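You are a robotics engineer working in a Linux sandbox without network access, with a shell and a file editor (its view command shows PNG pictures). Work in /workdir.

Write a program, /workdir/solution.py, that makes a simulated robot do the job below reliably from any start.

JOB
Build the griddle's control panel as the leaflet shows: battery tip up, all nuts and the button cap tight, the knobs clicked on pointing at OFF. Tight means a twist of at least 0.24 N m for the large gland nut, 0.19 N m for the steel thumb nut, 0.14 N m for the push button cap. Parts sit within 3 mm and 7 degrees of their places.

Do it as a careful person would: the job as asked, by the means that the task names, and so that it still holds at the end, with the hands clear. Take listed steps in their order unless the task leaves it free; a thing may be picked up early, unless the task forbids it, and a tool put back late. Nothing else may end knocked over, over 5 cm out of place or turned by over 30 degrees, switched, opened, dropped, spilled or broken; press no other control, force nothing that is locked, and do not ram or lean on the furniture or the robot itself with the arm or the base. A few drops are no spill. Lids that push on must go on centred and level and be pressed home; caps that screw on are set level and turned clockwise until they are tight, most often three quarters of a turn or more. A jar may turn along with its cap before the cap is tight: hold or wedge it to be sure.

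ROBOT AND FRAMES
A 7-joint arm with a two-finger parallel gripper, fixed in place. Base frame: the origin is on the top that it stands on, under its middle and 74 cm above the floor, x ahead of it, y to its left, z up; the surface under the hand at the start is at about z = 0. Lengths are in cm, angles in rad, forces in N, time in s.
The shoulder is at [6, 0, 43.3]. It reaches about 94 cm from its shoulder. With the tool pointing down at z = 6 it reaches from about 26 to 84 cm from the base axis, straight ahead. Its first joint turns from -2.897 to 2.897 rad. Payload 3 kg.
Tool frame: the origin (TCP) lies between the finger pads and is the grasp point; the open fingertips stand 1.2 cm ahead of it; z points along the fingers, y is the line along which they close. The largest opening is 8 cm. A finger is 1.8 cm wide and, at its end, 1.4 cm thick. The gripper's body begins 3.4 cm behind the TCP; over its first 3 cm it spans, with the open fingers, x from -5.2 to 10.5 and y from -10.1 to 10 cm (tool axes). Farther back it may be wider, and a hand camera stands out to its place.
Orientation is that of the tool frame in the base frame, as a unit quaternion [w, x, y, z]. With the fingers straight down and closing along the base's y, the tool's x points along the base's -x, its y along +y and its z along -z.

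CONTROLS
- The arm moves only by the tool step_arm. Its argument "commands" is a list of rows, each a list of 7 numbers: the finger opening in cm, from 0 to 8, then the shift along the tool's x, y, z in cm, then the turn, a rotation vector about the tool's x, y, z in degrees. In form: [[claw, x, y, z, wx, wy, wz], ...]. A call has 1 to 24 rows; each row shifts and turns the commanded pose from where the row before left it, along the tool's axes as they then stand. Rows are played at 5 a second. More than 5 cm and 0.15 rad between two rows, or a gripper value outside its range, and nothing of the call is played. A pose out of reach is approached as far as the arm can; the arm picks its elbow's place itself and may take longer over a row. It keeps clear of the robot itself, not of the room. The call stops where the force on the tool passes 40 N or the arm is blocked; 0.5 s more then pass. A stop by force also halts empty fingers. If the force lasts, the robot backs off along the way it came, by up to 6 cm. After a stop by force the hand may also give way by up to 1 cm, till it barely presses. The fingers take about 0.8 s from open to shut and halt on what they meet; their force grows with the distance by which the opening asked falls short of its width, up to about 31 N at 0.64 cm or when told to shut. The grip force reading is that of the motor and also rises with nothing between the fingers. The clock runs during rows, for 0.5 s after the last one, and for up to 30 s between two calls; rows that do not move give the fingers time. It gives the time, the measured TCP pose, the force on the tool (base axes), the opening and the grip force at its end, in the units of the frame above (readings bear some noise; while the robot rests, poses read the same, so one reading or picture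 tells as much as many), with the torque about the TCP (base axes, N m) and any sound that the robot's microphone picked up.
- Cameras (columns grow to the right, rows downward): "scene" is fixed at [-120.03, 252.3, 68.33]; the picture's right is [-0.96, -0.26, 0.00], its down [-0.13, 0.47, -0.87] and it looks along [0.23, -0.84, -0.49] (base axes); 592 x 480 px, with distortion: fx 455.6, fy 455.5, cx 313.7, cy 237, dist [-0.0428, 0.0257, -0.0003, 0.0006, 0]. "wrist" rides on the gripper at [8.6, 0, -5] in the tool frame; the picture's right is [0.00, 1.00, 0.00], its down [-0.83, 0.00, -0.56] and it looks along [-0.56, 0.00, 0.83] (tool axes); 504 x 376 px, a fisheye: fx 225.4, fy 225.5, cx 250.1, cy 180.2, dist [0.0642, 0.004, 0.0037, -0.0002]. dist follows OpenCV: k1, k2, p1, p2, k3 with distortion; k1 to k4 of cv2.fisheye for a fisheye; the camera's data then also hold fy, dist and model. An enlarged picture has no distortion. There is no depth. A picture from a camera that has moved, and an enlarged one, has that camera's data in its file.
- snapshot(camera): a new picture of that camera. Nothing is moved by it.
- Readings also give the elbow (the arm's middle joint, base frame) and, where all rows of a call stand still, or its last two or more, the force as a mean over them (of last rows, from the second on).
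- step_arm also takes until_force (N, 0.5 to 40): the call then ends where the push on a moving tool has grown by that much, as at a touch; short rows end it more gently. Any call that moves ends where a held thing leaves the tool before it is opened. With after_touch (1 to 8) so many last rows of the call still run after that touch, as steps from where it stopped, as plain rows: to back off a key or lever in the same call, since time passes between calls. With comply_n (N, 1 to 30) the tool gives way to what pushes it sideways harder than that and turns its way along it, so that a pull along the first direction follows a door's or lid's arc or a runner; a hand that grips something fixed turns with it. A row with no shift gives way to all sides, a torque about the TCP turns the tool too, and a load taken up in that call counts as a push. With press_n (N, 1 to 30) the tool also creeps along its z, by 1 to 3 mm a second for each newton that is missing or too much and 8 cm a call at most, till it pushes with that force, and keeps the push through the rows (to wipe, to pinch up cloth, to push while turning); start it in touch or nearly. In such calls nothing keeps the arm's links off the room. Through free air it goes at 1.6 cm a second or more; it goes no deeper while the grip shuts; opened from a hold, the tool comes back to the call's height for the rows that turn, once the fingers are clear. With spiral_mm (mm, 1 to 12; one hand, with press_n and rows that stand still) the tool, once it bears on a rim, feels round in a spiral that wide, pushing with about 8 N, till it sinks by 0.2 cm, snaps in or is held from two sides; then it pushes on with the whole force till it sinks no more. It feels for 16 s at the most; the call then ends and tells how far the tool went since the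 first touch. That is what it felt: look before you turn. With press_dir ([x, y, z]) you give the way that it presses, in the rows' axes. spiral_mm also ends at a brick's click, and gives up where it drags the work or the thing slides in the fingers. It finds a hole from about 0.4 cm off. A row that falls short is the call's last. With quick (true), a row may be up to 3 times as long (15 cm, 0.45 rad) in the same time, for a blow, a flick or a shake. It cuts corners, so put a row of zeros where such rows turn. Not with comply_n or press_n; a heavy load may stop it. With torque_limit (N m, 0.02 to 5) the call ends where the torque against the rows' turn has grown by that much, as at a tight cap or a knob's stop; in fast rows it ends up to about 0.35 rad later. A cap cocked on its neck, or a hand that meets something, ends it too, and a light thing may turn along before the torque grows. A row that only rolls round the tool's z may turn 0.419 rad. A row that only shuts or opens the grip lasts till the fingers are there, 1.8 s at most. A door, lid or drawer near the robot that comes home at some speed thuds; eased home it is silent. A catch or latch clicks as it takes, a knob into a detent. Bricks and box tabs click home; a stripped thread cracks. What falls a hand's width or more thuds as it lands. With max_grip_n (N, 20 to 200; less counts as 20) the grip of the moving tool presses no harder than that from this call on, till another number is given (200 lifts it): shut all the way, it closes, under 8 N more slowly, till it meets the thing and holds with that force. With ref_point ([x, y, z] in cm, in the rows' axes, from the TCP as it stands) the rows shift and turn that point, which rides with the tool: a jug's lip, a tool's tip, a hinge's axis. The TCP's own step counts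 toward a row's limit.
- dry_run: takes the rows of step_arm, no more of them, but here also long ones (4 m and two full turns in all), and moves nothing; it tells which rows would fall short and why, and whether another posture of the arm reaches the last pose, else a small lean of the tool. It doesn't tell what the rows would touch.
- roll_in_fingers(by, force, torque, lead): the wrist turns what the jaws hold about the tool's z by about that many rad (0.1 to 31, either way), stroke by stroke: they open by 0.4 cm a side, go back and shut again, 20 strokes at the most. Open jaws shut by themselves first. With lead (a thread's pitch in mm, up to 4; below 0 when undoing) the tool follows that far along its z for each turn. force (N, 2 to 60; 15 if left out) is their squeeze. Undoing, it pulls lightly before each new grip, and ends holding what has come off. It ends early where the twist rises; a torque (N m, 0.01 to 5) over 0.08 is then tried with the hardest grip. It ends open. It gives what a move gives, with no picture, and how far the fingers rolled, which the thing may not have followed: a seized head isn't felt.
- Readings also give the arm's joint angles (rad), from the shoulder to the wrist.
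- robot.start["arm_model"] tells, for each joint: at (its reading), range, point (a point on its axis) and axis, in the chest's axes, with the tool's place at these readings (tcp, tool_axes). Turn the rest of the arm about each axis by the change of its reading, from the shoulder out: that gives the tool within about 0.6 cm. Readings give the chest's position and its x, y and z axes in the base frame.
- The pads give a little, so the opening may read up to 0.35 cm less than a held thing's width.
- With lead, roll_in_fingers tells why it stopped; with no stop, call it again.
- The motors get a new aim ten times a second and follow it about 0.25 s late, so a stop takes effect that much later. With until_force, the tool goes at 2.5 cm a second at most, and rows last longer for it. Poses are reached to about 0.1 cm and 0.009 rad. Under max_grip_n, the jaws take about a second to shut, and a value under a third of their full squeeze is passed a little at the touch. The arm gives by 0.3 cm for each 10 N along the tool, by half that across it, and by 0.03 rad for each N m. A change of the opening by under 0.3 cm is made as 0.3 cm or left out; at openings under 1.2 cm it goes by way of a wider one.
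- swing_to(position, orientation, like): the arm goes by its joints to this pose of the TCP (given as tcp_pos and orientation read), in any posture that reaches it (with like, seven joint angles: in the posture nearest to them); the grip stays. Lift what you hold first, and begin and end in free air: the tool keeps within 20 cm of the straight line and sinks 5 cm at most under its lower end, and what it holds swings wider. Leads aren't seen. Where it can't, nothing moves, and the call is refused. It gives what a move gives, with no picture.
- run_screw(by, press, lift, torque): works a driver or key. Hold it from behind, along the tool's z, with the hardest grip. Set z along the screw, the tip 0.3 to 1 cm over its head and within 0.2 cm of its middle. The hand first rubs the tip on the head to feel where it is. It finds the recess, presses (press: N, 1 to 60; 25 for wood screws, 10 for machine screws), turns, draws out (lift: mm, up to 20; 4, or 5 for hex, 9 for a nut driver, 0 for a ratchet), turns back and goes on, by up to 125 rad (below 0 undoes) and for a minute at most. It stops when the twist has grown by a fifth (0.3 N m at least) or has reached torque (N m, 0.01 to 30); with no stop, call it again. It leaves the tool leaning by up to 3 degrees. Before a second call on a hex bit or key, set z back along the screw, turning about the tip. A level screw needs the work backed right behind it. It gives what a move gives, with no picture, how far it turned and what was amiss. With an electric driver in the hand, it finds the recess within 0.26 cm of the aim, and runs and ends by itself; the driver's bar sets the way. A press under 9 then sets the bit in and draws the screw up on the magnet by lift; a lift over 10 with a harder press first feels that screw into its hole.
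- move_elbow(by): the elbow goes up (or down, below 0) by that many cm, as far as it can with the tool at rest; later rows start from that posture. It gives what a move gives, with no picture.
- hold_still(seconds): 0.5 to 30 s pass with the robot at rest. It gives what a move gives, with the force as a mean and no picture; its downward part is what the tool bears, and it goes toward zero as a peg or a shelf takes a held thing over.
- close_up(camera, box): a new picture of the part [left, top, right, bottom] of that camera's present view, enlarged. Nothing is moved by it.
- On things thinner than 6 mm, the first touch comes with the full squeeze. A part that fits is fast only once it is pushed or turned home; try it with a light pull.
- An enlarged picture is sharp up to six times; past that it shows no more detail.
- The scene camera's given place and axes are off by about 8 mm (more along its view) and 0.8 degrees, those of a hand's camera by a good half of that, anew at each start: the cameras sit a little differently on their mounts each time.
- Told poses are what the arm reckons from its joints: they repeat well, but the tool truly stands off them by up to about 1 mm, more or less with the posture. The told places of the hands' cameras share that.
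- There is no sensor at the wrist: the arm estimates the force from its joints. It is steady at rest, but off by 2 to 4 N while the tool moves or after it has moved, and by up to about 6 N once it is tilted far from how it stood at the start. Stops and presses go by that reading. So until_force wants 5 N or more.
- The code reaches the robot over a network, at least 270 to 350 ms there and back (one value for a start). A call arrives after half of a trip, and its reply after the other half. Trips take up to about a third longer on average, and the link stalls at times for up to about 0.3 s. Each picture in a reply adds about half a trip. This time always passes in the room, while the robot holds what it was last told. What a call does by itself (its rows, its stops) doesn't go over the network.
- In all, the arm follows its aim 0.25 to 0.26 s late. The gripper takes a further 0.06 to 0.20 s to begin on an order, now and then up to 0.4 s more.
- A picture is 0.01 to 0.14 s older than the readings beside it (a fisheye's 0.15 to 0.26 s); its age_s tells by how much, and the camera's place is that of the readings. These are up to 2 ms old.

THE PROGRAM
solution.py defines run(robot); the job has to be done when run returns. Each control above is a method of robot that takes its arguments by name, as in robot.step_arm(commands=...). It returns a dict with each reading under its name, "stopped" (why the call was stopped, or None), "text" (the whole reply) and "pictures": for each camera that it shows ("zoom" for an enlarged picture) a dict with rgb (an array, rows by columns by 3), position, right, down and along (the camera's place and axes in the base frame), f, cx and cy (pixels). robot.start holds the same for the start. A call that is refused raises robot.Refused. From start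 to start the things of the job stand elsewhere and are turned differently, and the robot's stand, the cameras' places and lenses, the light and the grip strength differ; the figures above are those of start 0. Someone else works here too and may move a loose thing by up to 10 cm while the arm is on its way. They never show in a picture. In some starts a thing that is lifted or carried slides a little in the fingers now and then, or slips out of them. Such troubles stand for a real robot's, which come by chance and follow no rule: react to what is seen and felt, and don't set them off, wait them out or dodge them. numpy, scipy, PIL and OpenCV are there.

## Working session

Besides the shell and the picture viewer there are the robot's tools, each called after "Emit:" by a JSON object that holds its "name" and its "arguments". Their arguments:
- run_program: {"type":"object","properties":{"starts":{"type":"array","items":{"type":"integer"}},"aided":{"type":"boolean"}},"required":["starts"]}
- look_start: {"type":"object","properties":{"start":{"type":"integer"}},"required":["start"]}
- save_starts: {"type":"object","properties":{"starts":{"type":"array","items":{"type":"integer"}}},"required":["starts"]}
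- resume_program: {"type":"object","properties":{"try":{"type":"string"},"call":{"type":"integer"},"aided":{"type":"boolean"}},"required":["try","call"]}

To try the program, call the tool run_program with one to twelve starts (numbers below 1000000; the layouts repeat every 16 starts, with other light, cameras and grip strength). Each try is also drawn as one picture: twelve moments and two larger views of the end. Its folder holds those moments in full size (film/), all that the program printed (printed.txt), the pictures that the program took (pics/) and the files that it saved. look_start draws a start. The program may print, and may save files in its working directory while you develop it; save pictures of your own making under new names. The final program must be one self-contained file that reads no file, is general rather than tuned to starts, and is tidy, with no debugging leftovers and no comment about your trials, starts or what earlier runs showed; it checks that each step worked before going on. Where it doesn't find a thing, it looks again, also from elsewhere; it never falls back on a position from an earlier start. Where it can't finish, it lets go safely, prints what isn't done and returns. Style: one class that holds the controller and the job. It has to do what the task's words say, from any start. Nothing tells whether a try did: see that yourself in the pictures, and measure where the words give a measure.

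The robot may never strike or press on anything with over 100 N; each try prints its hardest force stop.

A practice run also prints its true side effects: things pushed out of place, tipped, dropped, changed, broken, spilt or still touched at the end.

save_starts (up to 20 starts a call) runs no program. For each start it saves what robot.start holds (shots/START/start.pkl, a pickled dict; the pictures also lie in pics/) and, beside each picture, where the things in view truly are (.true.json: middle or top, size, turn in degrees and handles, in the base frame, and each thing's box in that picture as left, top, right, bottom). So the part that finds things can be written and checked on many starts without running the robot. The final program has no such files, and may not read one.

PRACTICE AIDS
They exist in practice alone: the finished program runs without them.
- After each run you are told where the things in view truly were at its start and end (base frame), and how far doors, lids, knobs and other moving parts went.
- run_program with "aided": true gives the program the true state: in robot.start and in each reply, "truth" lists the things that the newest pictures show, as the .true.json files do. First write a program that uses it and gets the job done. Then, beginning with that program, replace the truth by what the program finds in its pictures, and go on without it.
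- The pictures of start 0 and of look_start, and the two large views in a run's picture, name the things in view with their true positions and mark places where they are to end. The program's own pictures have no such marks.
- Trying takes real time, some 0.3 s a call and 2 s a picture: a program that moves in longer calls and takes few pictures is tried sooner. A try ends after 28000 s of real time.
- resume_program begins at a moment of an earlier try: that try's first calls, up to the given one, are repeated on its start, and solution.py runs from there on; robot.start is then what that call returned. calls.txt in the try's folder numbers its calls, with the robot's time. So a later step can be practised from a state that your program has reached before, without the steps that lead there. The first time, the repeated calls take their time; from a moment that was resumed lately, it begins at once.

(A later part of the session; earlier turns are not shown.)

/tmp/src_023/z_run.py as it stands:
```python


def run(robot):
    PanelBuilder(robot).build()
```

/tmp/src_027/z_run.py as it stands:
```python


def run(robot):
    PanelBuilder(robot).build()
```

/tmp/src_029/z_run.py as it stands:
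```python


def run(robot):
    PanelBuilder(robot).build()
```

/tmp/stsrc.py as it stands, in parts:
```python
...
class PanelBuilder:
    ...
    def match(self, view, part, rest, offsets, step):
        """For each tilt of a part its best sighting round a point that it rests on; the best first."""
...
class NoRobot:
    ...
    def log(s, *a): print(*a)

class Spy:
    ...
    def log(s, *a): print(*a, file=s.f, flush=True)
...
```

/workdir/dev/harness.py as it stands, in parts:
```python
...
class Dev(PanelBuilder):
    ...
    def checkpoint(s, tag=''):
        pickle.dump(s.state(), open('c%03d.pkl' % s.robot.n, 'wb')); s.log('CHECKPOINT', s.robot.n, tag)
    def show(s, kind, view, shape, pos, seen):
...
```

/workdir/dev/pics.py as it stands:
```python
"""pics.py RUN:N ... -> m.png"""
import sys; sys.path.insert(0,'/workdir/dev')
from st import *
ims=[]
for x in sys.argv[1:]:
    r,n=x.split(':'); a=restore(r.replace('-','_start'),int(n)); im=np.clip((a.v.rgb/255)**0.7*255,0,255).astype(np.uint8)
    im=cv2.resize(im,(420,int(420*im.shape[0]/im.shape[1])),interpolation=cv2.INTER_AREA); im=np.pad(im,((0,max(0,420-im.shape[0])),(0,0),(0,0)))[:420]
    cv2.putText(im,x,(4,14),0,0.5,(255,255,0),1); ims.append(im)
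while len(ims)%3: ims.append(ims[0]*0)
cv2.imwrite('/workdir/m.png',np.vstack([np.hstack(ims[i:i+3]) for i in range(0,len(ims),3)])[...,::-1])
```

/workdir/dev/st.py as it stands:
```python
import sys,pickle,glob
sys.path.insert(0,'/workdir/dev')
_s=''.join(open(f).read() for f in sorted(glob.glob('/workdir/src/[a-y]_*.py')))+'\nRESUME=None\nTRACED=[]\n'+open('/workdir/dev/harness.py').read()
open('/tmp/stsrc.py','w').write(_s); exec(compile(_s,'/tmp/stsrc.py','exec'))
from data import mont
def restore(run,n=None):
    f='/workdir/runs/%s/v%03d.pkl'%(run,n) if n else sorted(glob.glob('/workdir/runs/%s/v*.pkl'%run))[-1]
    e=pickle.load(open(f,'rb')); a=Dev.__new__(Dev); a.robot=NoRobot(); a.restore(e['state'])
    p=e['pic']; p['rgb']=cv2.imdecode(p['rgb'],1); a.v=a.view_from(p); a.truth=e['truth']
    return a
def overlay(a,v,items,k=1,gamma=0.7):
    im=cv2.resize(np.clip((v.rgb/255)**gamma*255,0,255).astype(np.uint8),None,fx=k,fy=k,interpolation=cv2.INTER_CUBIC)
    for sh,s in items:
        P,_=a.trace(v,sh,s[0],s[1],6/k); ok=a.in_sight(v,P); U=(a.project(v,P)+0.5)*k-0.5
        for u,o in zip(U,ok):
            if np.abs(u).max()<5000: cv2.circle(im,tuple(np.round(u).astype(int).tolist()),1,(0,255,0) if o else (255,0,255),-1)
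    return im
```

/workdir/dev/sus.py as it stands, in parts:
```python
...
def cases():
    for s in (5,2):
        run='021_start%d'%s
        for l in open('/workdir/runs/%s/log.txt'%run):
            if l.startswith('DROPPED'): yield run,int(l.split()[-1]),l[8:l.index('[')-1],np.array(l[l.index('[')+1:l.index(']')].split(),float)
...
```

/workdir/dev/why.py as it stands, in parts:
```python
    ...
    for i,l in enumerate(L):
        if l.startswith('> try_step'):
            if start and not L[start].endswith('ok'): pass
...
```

```bash
cd /workdir; cat > dev/story.py <<'E'
"""story.py RUN part : one line per attempt"""
import sys,re
L=open('/workdir/runs/%s/log.txt'%sys.argv[1].replace('-','_start')).read().split('\n'); on=False; out=[]; n=''
for l in L:
    m=re.match(r'  #(\d+)',l)
    if m: n=m[1]
    if l.startswith('CHECKPOINT'): on=sys.argv[2] in l
    if not on: continue
    if l.startswith('> try_step'): out.append('#'+n)
    elif l.startswith(('KNOWN','DROP')): out[-1]+=' '+re.sub(r'\s+',' ',l.replace('KNOWN ','')[-32:])
    elif l.startswith('SLIP'): out[-1]+=' SLIP'
    elif l.startswith(('> drag','> put_down','> insert','> finish','> check_spot','> check_fascia')): out[-1]+=' '+l.split()[1].replace('check_','')
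    elif l.startswith('< take'): out[-1]+=' take='+l.split()[2][0]+(re.sub(r'array|\s','',l.split('held')[1])[2:] if 'held' in l else '')
    elif 'STOP' in l and 'until=7' in l and out: out[-1]+=' touch'+n
    elif l.startswith('     lie'): out[-1]+=' '+l.split()[3]
print('\n'.join(x[:210] for x in out))
E
python dev/story.py 031-9 valve; echo; python dev/story.py 031-5 gland; echo; python dev/story.py 031-12 valve
```

```text
#66 e spindle [-22.4 15.5 0.4] t0 take=T([-0.08,-0.01,6.36]),([0.,0.,-1.])) insert touch89 finish
#91 e spindle [-34.4 15.6 0.4] t0 take=T([0.03,0.03,6.42]),([-0.,-0.01,-1.])) DROP valve spindle -1
#106 spot s0.73 spindle [-34.2 15.8 2.8] t106 drag take=F
#121 spot s0.74  spindle [-36.4 18.8 1.3] t93 drag take=F
#137 spot s0.73  spindle [-38.7 17.7 1.3] t93 drag take=F
#152 spot s0.71  spindle [-38. 17.7 1.3] t94 take=T([0.01,-3.76,1.44]),([-0.,1.,-0.])) put_down
#174 spot s0.32 s0.69  spindle [-28.6 -10.6 0.9] t94 drag take=F
#185  spindle [-28.6 -10.6 0.9] t94 take=T([4.74,0.04,1.29]),([-1.,-0.,-0.09])) put_down
#202 spot s0.71  spindle [-25.7 -15.9 0.8] t93 take=T([4.87,0.03,0.56]),([-1.,-0.,0.05])) put_down
#223 spot s0.72  spindle [-18.8 -17.2 0.9] t94 drag take=F
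#230  spindle [-18.8 -17.2 0.9] t94 take=T([-4.76,-0.,1.3]),([1.,-0.,-0.09])) put_down
#247 spot s0.65 lve spindle [-32. -16. 1.] t93 SLIP
#264 spot s0.74  spindle [-30.6 -15. 0.9] t93 drag take=F
#271  spindle [-30.6 -15. 0.9] t93 take=F
#282 spot s0.67  spindle [-37.1 -19.5 0.7] t92 take=T([-4.92,-0.03,0.65]),([1.,-0.,0.03])) put_down
#304 spot s0.55  spindle [-32. -15.9 0.7] t91 drag take=F
#312  spindle [-32. -15.9 0.7] t91 take=T([-4.96,0.04,0.09]),([0.99,0.,0.17])) put_down
#329 spot s0.66  spindle [-23.9 -15.8 0.8] t93 take=T([-4.88,0.01,0.57]),([1.,0.,0.06])) put_down
#351 spot s0.60  spindle [-30.3 -17.2 0.8] t94 drag take=F
#358  spindle [-30.3 -17.2 0.8] t94 take=T([4.94,-0.02,0.58]),([-1.,0.,0.08])) put_down
#374 spot s0.44 s0.71  spindle [-26.9 -17.3 0.8] t93 take=T([4.93,-0.04,0.68]),([-1.,0.01,0.06])) put_down

#193 gland nut [-22.7 -0.4 0.4] t0 take=T([0.,0.01,2.31]),([0.,0.,-1.])) DROP gland nut -1
#208 spot s0.83 gland nut [-33.5 4.5 0.4] t0 take=T([0.01,-0.05,2.21]),([-0.01,0.,-1.])) insert touch231 finish
#270 gland nut [-22.8 -0.1 0.4] t0 take=T([0.05,-0.03,2.28]),([-0.,0.,-1.])) DROP gland nut 0.43
#284 spot s0.28 s0.37 s0.66 land nut [-10.3 -0.7 2.9] t89 touch305 take=F
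#306 spot s0.63 land nut [-10.3 -0.8 2.9] t88 drag take=F
#323 spot s0.64 land nut [-10.3 -0.7 2.9] t89 touch336 take=F
#337 spot s0.60 land nut [-10.3 -0.7 2.7] t88 touch350 take=F
#351 spot s0.67 land nut [-10.3 -0.7 2.8] t89 drag take=F
#368 spot s0.64 land nut [-10.3 -0.8 2.8] t89 touch382 take=F
#383 spot s0.66 land nut [-10.3 -0.8 2.8] t89 touch396 take=F
#397 spot s0.65 land nut [-10.3 -0.8 2.8] t89 drag take=F
#413 spot s0.67 land nut [-10.3 -0.7 2.7] t89 touch426 take=F
#427 spot s0.52 land nut [-10.2 -0.8 3.1] t89 touch440 take=F
#441 spot s0.63 land nut [-10.3 -0.8 2.9] t89 drag take=F
#458 spot s0.69 land nut [-10.4 -2. 2.8] t89 touch471 take=F
#472 spot s0.66 land nut [-10.3 -2.1 2.9] t89 touch485 take=F
#486 spot s0.66 land nut [-10.3 -2. 2.8] t89 take=T([0.24,0.92,0.86]),([0.,-1.,-0.])) put_down
#509 spot s0.71 land nut [-27.4 -15.9 1.6] t88 take=T([-0.69,0.09,0.65]),([0.89,-0.,-0.46])) put_down
#533 spot s0.80 gland nut [-28.7 -0.6 0.4] t0 take=T([0.01,-0.01,2.29]),([-0.,-0.,-1.])) insert touch555 finish

#44 e spindle [-23.5 15.2 0.4] t0 take=T([0.,-0.01,6.36]),([0.,0.,-1.])) DROP valve spindle -1
#59 spot s0.12 s0.17 s0.08 spot s0.64 e spindle [-35.5 15.4 0.4] t0 take=T([-0.03,0.09,6.47]),([0.01,-0.01,-1.])) insert touch101 finish
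#103  spindle [-22.9 15.1 2.6] t94 take=T([-4.29,0.01,2.44]),([0.93,0.,-0.37])) DROP valve spindle 0.14
#118 spot s0.62  spindle [-14.2 12.5 0.7] t83 take=T([-0.18,3.68,1.14]),([-0.,-1.,-0.01])) put_down
#140 spot s0.67  spindle [-29.8 -17.7 1. ] t94 drag take=F
#147  spindle [-29.8 -17.7 1. ] t94 take=T([4.75,0.04,1.23]),([-1.,0.01,-0.08])) put_down
#164 spot s0.37 s0.74  spindle [-28.1 -17.3 0.8] t93 take=T([-4.7,-0.02,1.41]),([1.,-0.,-0.09])) put_down
#190 spot s0.70  spindle [-26.8 -16.1 1. ] t94 drag take=F
#197  spindle [-26.8 -16.1 1. ] t94 take=T([-4.76,0.05,1.32]),([1.,0.,-0.08])) put_down
#213 spot s0.66  spindle [-29.8 -10.5 0.9] t94 take=T([-4.87,-0.,0.46]),([1.,-0.01,0.07])) put_down
#235 spot s0.71  spindle [-27.9 -11. 1. ] t94 drag take=F
#242  spindle [-27.9 -11. 1. ] t94 take=T([-4.49,0.01,1.98]),([0.97,0.,-0.23])) put_down
#261 spot s0.72 e spindle [-33.6 -13.9 -0. ] t0 take=T([-0.04,0.08,6.4]),([-0.,-0.01,-1.])) insert touch285 finish
```

```bash
cd /workdir; for n in 305 336 350 382 471; do grep -B3 -A1 "^  #$n " runs/031_start5/log.txt | grep -v swing | cut -c1-150 | sed -e 's/STOP in row \([0-9]*\).*/STOP \1/'; done; grep "^  #319\|^  #320\|^  #321\|^  #454\|^  #455\|^  #456" runs/031_start5/log.txt | cut -c1-120; ls runs/031_start5/v30[0-4]*; python dev/pics.py 031-5:303 031-5:334 031-9:120 031-0:$(ls runs/031_start0/v*.pkl | sed 's/.*v0*//;s/.pkl//' | tail -1) 031-12:$(ls runs/031_start12/v*.pkl | sed 's/.*v0*//;s/.pkl//' | tail -1) 031-14:$(ls runs/031_start14/v*.pkl | sed 's/.*v0*//;s/.pkl//' | tail -1) 2>&1 | tail -1
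```

```text
     locate GLAND_NUT v303 s0.44 39.09 5.52 2.85 d -0.08 -0.02 -0.01 yaw 31.7 tilt 88.6
  #304 t679 step until=7.0 14r c4.1 [-0.00 -0.02 6.95 0d] > 40.30 6.11 5.29 F -1 0 0.0 Tz 0.04 w4.06  
  #305 t680 step until=7.0 6r c4.1 [-0.25 0.05 1.65 -0d] > 40.33 6.11 4.79 F -0 -1 1.8 Tz -0.04 w4.06 STOP 4
  #306 t682 step 5r c4.1 [0.11 0.06 -7.47 0d] > 41.05 6.73 12.26 F 0 0 -2.2 Tz -0.12 w4.06  
     locate GLAND_NUT v334 s0.44 39.12 5.56 2.83 d -0.02 0.02 -0.03 yaw 30.8 tilt 88.5
  #335 t769 step until=7.0 15r c4.1 [-0.03 -0.03 7.01 0d] > 40.25 6.13 5.25 F 0 0 0.4 Tz 0.17 w4.00  
  #336 t771 step until=7.0 6r c4.1 [-0.25 0.01 1.60 -0d] > 40.25 6.12 4.80 F -0 -1 0.0 Tz 0.02 w4.00 STOP 4
  #337 t773 step 5r c4.1 [0.06 0.02 -7.46 -0d] > 41.14 6.74 12.14 F -0 -1 -2.7 Tz -0.27 w4.00  
     locate GLAND_NUT v348 s0.44 39.12 5.53 2.78 d -0.07 -0.01 0.11 yaw 31.5 tilt 88.4
  #349 t807 step until=7.0 15r c4.1 [0.02 0.04 7.04 0d] > 40.33 6.18 5.26 F -0 -1 0.8 Tz 0.01 w4.00  
  #350 t809 step until=7.0 6r c4.1 [-0.22 -0.00 1.68 0d] > 40.31 6.14 4.80 F -0 1 0.2 Tz -0.16 w4.00 STOP 4
  #351 t810 step 5r c4.1 [0.07 0.02 -7.46 0d] > 41.08 6.67 12.22 F 1 1 -2.8 Tz -0.18 w4.00  
     locate GLAND_NUT v380 s0.44 39.06 5.53 2.87 d -0.04 -0.03 0.06 yaw 31.7 tilt 89.1
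  #381 t904 step until=7.0 15r c4.1 [0.02 0.01 7.05 0d] > 40.20 6.19 5.24 F 2 -1 0.5 Tz -0.14 w4.00  
  #382 t906 step until=7.0 6r c4.1 [-0.25 -0.03 1.65 0d] > 40.27 6.16 4.80 F -1 -1 1.7 Tz -0.09 w4.00 STOP 4
  #383 t908 step 5r c4.1 [0.11 0.04 -7.45 -0d] > 41.03 6.70 12.17 F 0 0 -1.7 Tz -0.07 w4.00  
     locate GLAND_NUT v469 s0.63 38.22 6.47 2.67 d -0.11 -0.04 -0.16 yaw 40.4 tilt 88.7
  #470 t1171 step until=7.0 14r c4.1 [0.07 -0.04 6.99 0d] > 39.31 7.26 5.27 F 1 0 0.9 Tz -0.07 w4.00  
  #471 t1172 step until=7.0 6r c4.1 [0.27 0.01 1.65 -0d] > 39.32 7.31 4.76 F 0 -1 0.1 Tz -0.20 w4.00 STOP 4
  #472 t1174 step 5r c4.1 [-0.10 0.04 -7.50 -0d] > 40.14 7.85 12.13 F -0 -1 -1.1 Tz -0.01 w4.00  
  #319 t725 step until=7.0 10r c0.0 [0.04 -0.01 4.75 0d] > 40.02 5.99 7.41 F 1 -0 0.7 Tz 0.13 w0.00  
  #320 t730 step until=6.0 22r c0.0 [-0.02 0.04 2.16 -0d] > 39.99 6.04 5.64 F 0 1 0.7 Tz -0.13 w0.00 STOP in row 21: the
  #321 t736 step until=12.0 24r c0.0 [1.74 6.79 -0.04 0d] > 34.01 9.57 5.60 F 0 -1 -1.3 Tz -0.13 w0.00  
  #454 t1119 step until=7.0 10r c0.0 [-0.04 0.06 4.74 0d] > 40.13 5.21 7.49 F -0 -0 1.5 Tz 0.09 w0.00  
  #455 t1124 step until=6.0 23r c0.0 [-0.05 -0.13 2.22 -0d] > 40.33 5.08 5.63 F 1 -0 0.3 Tz -0.26 w0.00 STOP in row 23: 
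  #456 t1130 step until=12.0 24r c0.0 [0.67 7.14 -0.01 0d] > 34.67 9.65 5.62 F 0 0 -0.9 Tz 0.00 w0.00  
runs/031_start5/v300.pkl
runs/031_start5/v303.pkl
FileNotFoundError: [Errno 2] No such file or directory: '/workdir/runs/031_start9/v120.pkl'
```

```bash
cd /workdir; for r in 0 12 14; do echo $r $(awk '/DROP fascia/,0' runs/031_start$r/log.txt | grep "FASCIA v" | head -4 | cut -c1-100); done; f() { awk '/DROP fascia/,0' runs/031_start$1/log.txt | grep -m1 "hunt FASCIA" | sed 's/.* v\([0-9]*\) .*/\1/'; }; python dev/pics.py 031-5:303 031-5:300 031-5:334 031-0:$(f 0) 031-12:$(f 12) 031-14:$(f 14) 2>&1 | tail -1
```

```text
0 locate FASCIA v386 s0.05 23.98 14.81 5.30 d 0.04 0.05 0.02 yaw -96.8 tilt 0.2 locate FASCIA v390 s0.10 23.53 14.92 5.56 d -0.33 0.09 0.28 yaw -96.4 tilt 0.0 locate FASCIA v395 s0.13 24.33 14.97 4.84 d 0.37 0.12 -0.44 yaw -96.3 tilt 0.2 locate FASCIA v400 s0.09 23.69 14.95 4.50 d -0.22 0.13 -0.78 yaw -96.6 tilt 0.1
12 locate FASCIA v521 s0.09 31.10 -1.96 5.97 d 0.13 0.11 0.69 yaw -133.7 tilt 0.1 locate FASCIA v525 s0.25 31.09 -2.27 5.04 d 0.17 -0.15 -0.24 yaw -133.8 tilt 0.3 locate FASCIA v529 s0.29 31.14 -1.93 5.94 d 0.21 0.14 0.66 yaw -133.7 tilt 0.3 locate FASCIA v533 s0.13 31.28 -2.26 5.85 d 0.34 -0.16 0.57 yaw -133.9 tilt 0.0
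14 locate FASCIA v437 s0.03 28.32 -6.31 4.64 d 0.08 0.32 -0.64 yaw -128.2 tilt 0.0 locate FASCIA v442 s0.24 28.03 -6.40 4.78 d -0.18 0.31 -0.50 yaw -128.1 tilt 0.2 locate FASCIA v446 s0.19 28.32 -6.51 5.87 d 0.06 0.17 0.59 yaw -128.1 tilt 0.0 locate FASCIA v450 s0.08 28.60 -6.76 5.60 d 0.37 -0.11 0.32 yaw -128.0 tilt 0.3
```

View /workdir/m.png

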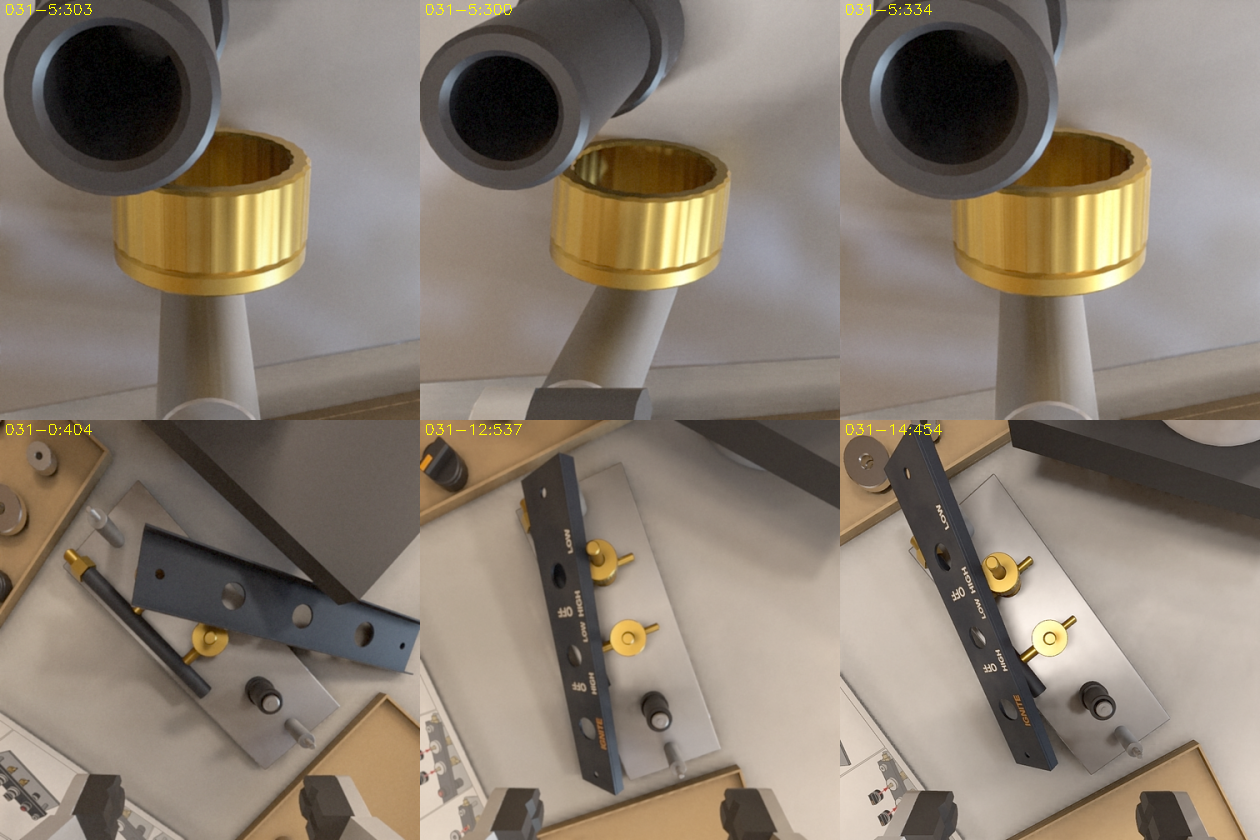

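```bash
cd /workdir; python dev/story.py 031-14 fascia | head -8; awk '/DROP fascia/,0' runs/031_start14/log.txt | grep "FASCIA v\|^  #.*until\|drag" | sed -n '5,6p;22,34p' | cut -c1-125; echo; awk '/DROP fascia/,0' runs/031_start12/log.txt | grep "FASCIA v\|< check_fas" | sed -n '5,24p' | cut -c1-100 | awk 'NR<3||NR%2==0||/check/'
```

```text
#395 fascia fascia [ 3.2 15. -0. ] t0 drag take=F
#412 fascia fascia [ 1.2 14. -0. ] t0 take=T([3.04,-0.03,1.7]),([-0.01,-0.01,-1.])) DROP fascia 0.74 finish
#449 fascia fascia fascia [4. 4.4 1.9] t12 drag take=F
#461 fascia fascia [3.8 4.5 4. ] t41 drag take=F
#478 fascia fascia fascia [3.9 4.3 3.3] t26 drag touch494 take=F
#495 fascia fascia [3.8 4.6 4. ] t42 drag take=F
#511 fascia fascia [3.7 4.6 4.1] t43 drag take=F
#527 fascia fascia fascia [3.8 4.6 4. ] t45 drag touch543 take=F
     hunt FASCIA v454 s0.38 29.94 -13.23 -0.00 d 1.71 -6.57 0.00 yaw -143.5 tilt 0.0
     locate FASCIA v454 s0.41 29.22 -13.60 0.00 d -0.72 -0.38 0.00 yaw 36.2 tilt 0.0
     fit FASCIA v454 s0.34 29.54 -13.23 -0.03 d 0.00 0.00 0.02 yaw 36.0 tilt 14.6
     hunt FASCIA v459 s0.43 28.44 -12.69 -0.00 d -7.68 0.15 -0.00 yaw -148.5 tilt 0.0
     locate FASCIA v459 s0.37 29.06 -12.35 -0.00 d 0.63 0.33 -0.00 yaw 31.1 tilt 0.0
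     fit FASCIA v459 s0.56 29.16 -12.54 4.20 d 0.01 0.04 0.30 yaw 33.2 tilt 38.5
     fit FASCIA v459 s0.55 29.16 -12.53 4.26 d 0.00 0.01 0.05 yaw 33.1 tilt 39.1
     fit FASCIA v459 s0.52 29.24 -12.85 3.66 d 0.03 -0.05 0.06 yaw 33.1 tilt 17.3
     fit FASCIA v459 s0.51 29.27 -12.88 3.70 d 0.03 -0.03 0.04 yaw 33.1 tilt 16.1
     fit FASCIA v459 s0.52 29.25 -12.37 2.45 d -0.00 -0.07 0.05 yaw 32.0 tilt 19.6
     fit FASCIA v459 s0.53 29.24 -12.39 2.48 d -0.00 -0.01 0.03 yaw 32.1 tilt 19.5
     fit FASCIA v459 s0.57 29.35 -12.53 2.00 d 0.04 -0.02 -0.10 yaw 32.6 tilt 10.6
     fit FASCIA v459 s0.57 29.28 -12.52 1.92 d -0.07 0.01 -0.08 yaw 32.9 tilt 11.8
     fit FASCIA v459 s0.54 29.58 -12.19 2.51 d -0.02 0.20 0.11 yaw 33.2 tilt 21.9
     fit FASCIA v459 s0.54 29.58 -12.18 2.58 d -0.00 0.01 0.07 yaw 33.3 tilt 22.9

     hunt FASCIA v537 s0.39 34.41 -6.55 -0.00 d 3.47 -4.44 0.00 yaw 35.9 tilt 0.0
     locate FASCIA v537 s0.39 34.49 -6.14 -0.00 d 0.08 0.41 0.00 yaw 34.9 tilt 0.0
     fit FASCIA v537 s0.43 34.54 -5.93 1.36 d 0.00 0.10 -0.02 yaw 34.0 tilt 40.1
     fit FASCIA v537 s0.36 34.43 -5.74 3.56 d -0.02 -0.01 -0.03 yaw 35.8 tilt 43.4
     fit FASCIA v537 s0.45 34.38 -5.83 2.01 d -0.11 0.02 -0.03 yaw 34.1 tilt 40.7
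     fit FASCIA v537 s0.45 34.33 -5.87 2.09 d -0.02 0.01 -0.02 yaw 33.9 tilt 41.7
     fit FASCIA v537 s0.42 34.46 -5.38 3.11 d -0.01 -0.04 0.06 yaw 33.3 tilt 43.0
     fit FASCIA v537 s0.36 34.59 -5.88 2.28 d -0.14 -0.05 0.06 yaw 35.1 tilt 38.1
     fit FASCIA v537 s0.33 34.28 -5.37 2.47 d 0.01 0.03 0.08 yaw 34.2 tilt 25.4
     fit FASCIA v537 s0.33 34.59 -5.86 3.33 d -0.01 0.05 0.04 yaw 35.4 tilt 17.9
< check_fascia False cpu 10.2 
     hunt FASCIA v542 s0.53 30.64 -7.84 0.00 d -7.53 1.25 0.00 yaw -149.9 tilt 0.0
```

```bash
cd /workdir; ls; ls src dev; wc -l src/*.py; cat build.py
```

```text
build.py
dev
lay.py
m.png
m2.png
m3.png
o1.txt
o2.txt
pics
runs
shots
solution.py
src
start0
t.py
t2.py
dev:
base.py
cal0.pkl
cal1.pkl
data.py
drop.py
e1.py
e2.py
e3.py
e4.py
e5.py
e6.py
e7.py
e8.py
fall.py
full.py
fv.py
gr.py
harness.py
inject.py
kin.py
lg.sh
mont.py
off.py
ov.py
pics.py
plan.py
playall.py
recover.py
sg.sh
st.py
story.py
stub.py
sub.py
surv.py
survey_main.py
sus.py
sv.py
top.py
vis0.py
vis1.py
why.py

src:
a_head.py
a_shapes.py
a_steps.py
b_class.py
c_motion.py
d_vision.py
e_world.py
f_look.py
f_search.py
g_hand.py
h_job.py
z_run.py
   103 src/a_head.py
    72 src/a_shapes.py
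    71 src/a_steps.py
    17 src/b_class.py
   263 src/c_motion.py
   230 src/d_vision.py
    98 src/e_world.py
   255 src/f_look.py
   176 src/f_search.py
   548 src/g_hand.py
   106 src/h_job.py
     4 src/z_run.py
  1943 total
"""build.py final | build.py MAIN.py [run_dir call]"""
import sys,glob,base64,zlib,re
src=''.join(open(f).read() for f in sorted(glob.glob('/workdir/src/[a-y]_*.py')))
if sys.argv[1]=='final':
    out=src+open('/workdir/src/z_run.py').read()
else:
    res=None
    if len(sys.argv)>2: res=(int(sys.argv[3]),base64.b64encode(zlib.compress(open('/workdir/runs/%s/c%03d.pkl'%(sys.argv[2],int(sys.argv[3])),'rb').read())).decode())
    T="survey check_panel check_spot take line_up look_at_held look_at_place insert feel_round tighten resists click go_to_turn drag look_at_fitted put_down try_step check_fascia examine finish".split()
    out=src+'\nRESUME=%r\nTRACED=%r\n'%(res,T)+open('/workdir/dev/harness.py').read()+open(sys.argv[1]).read()
open('/workdir/solution.py','w').write(out); compile(out,'solution.py','exec'); print(len(out.splitlines()),'lines')
```

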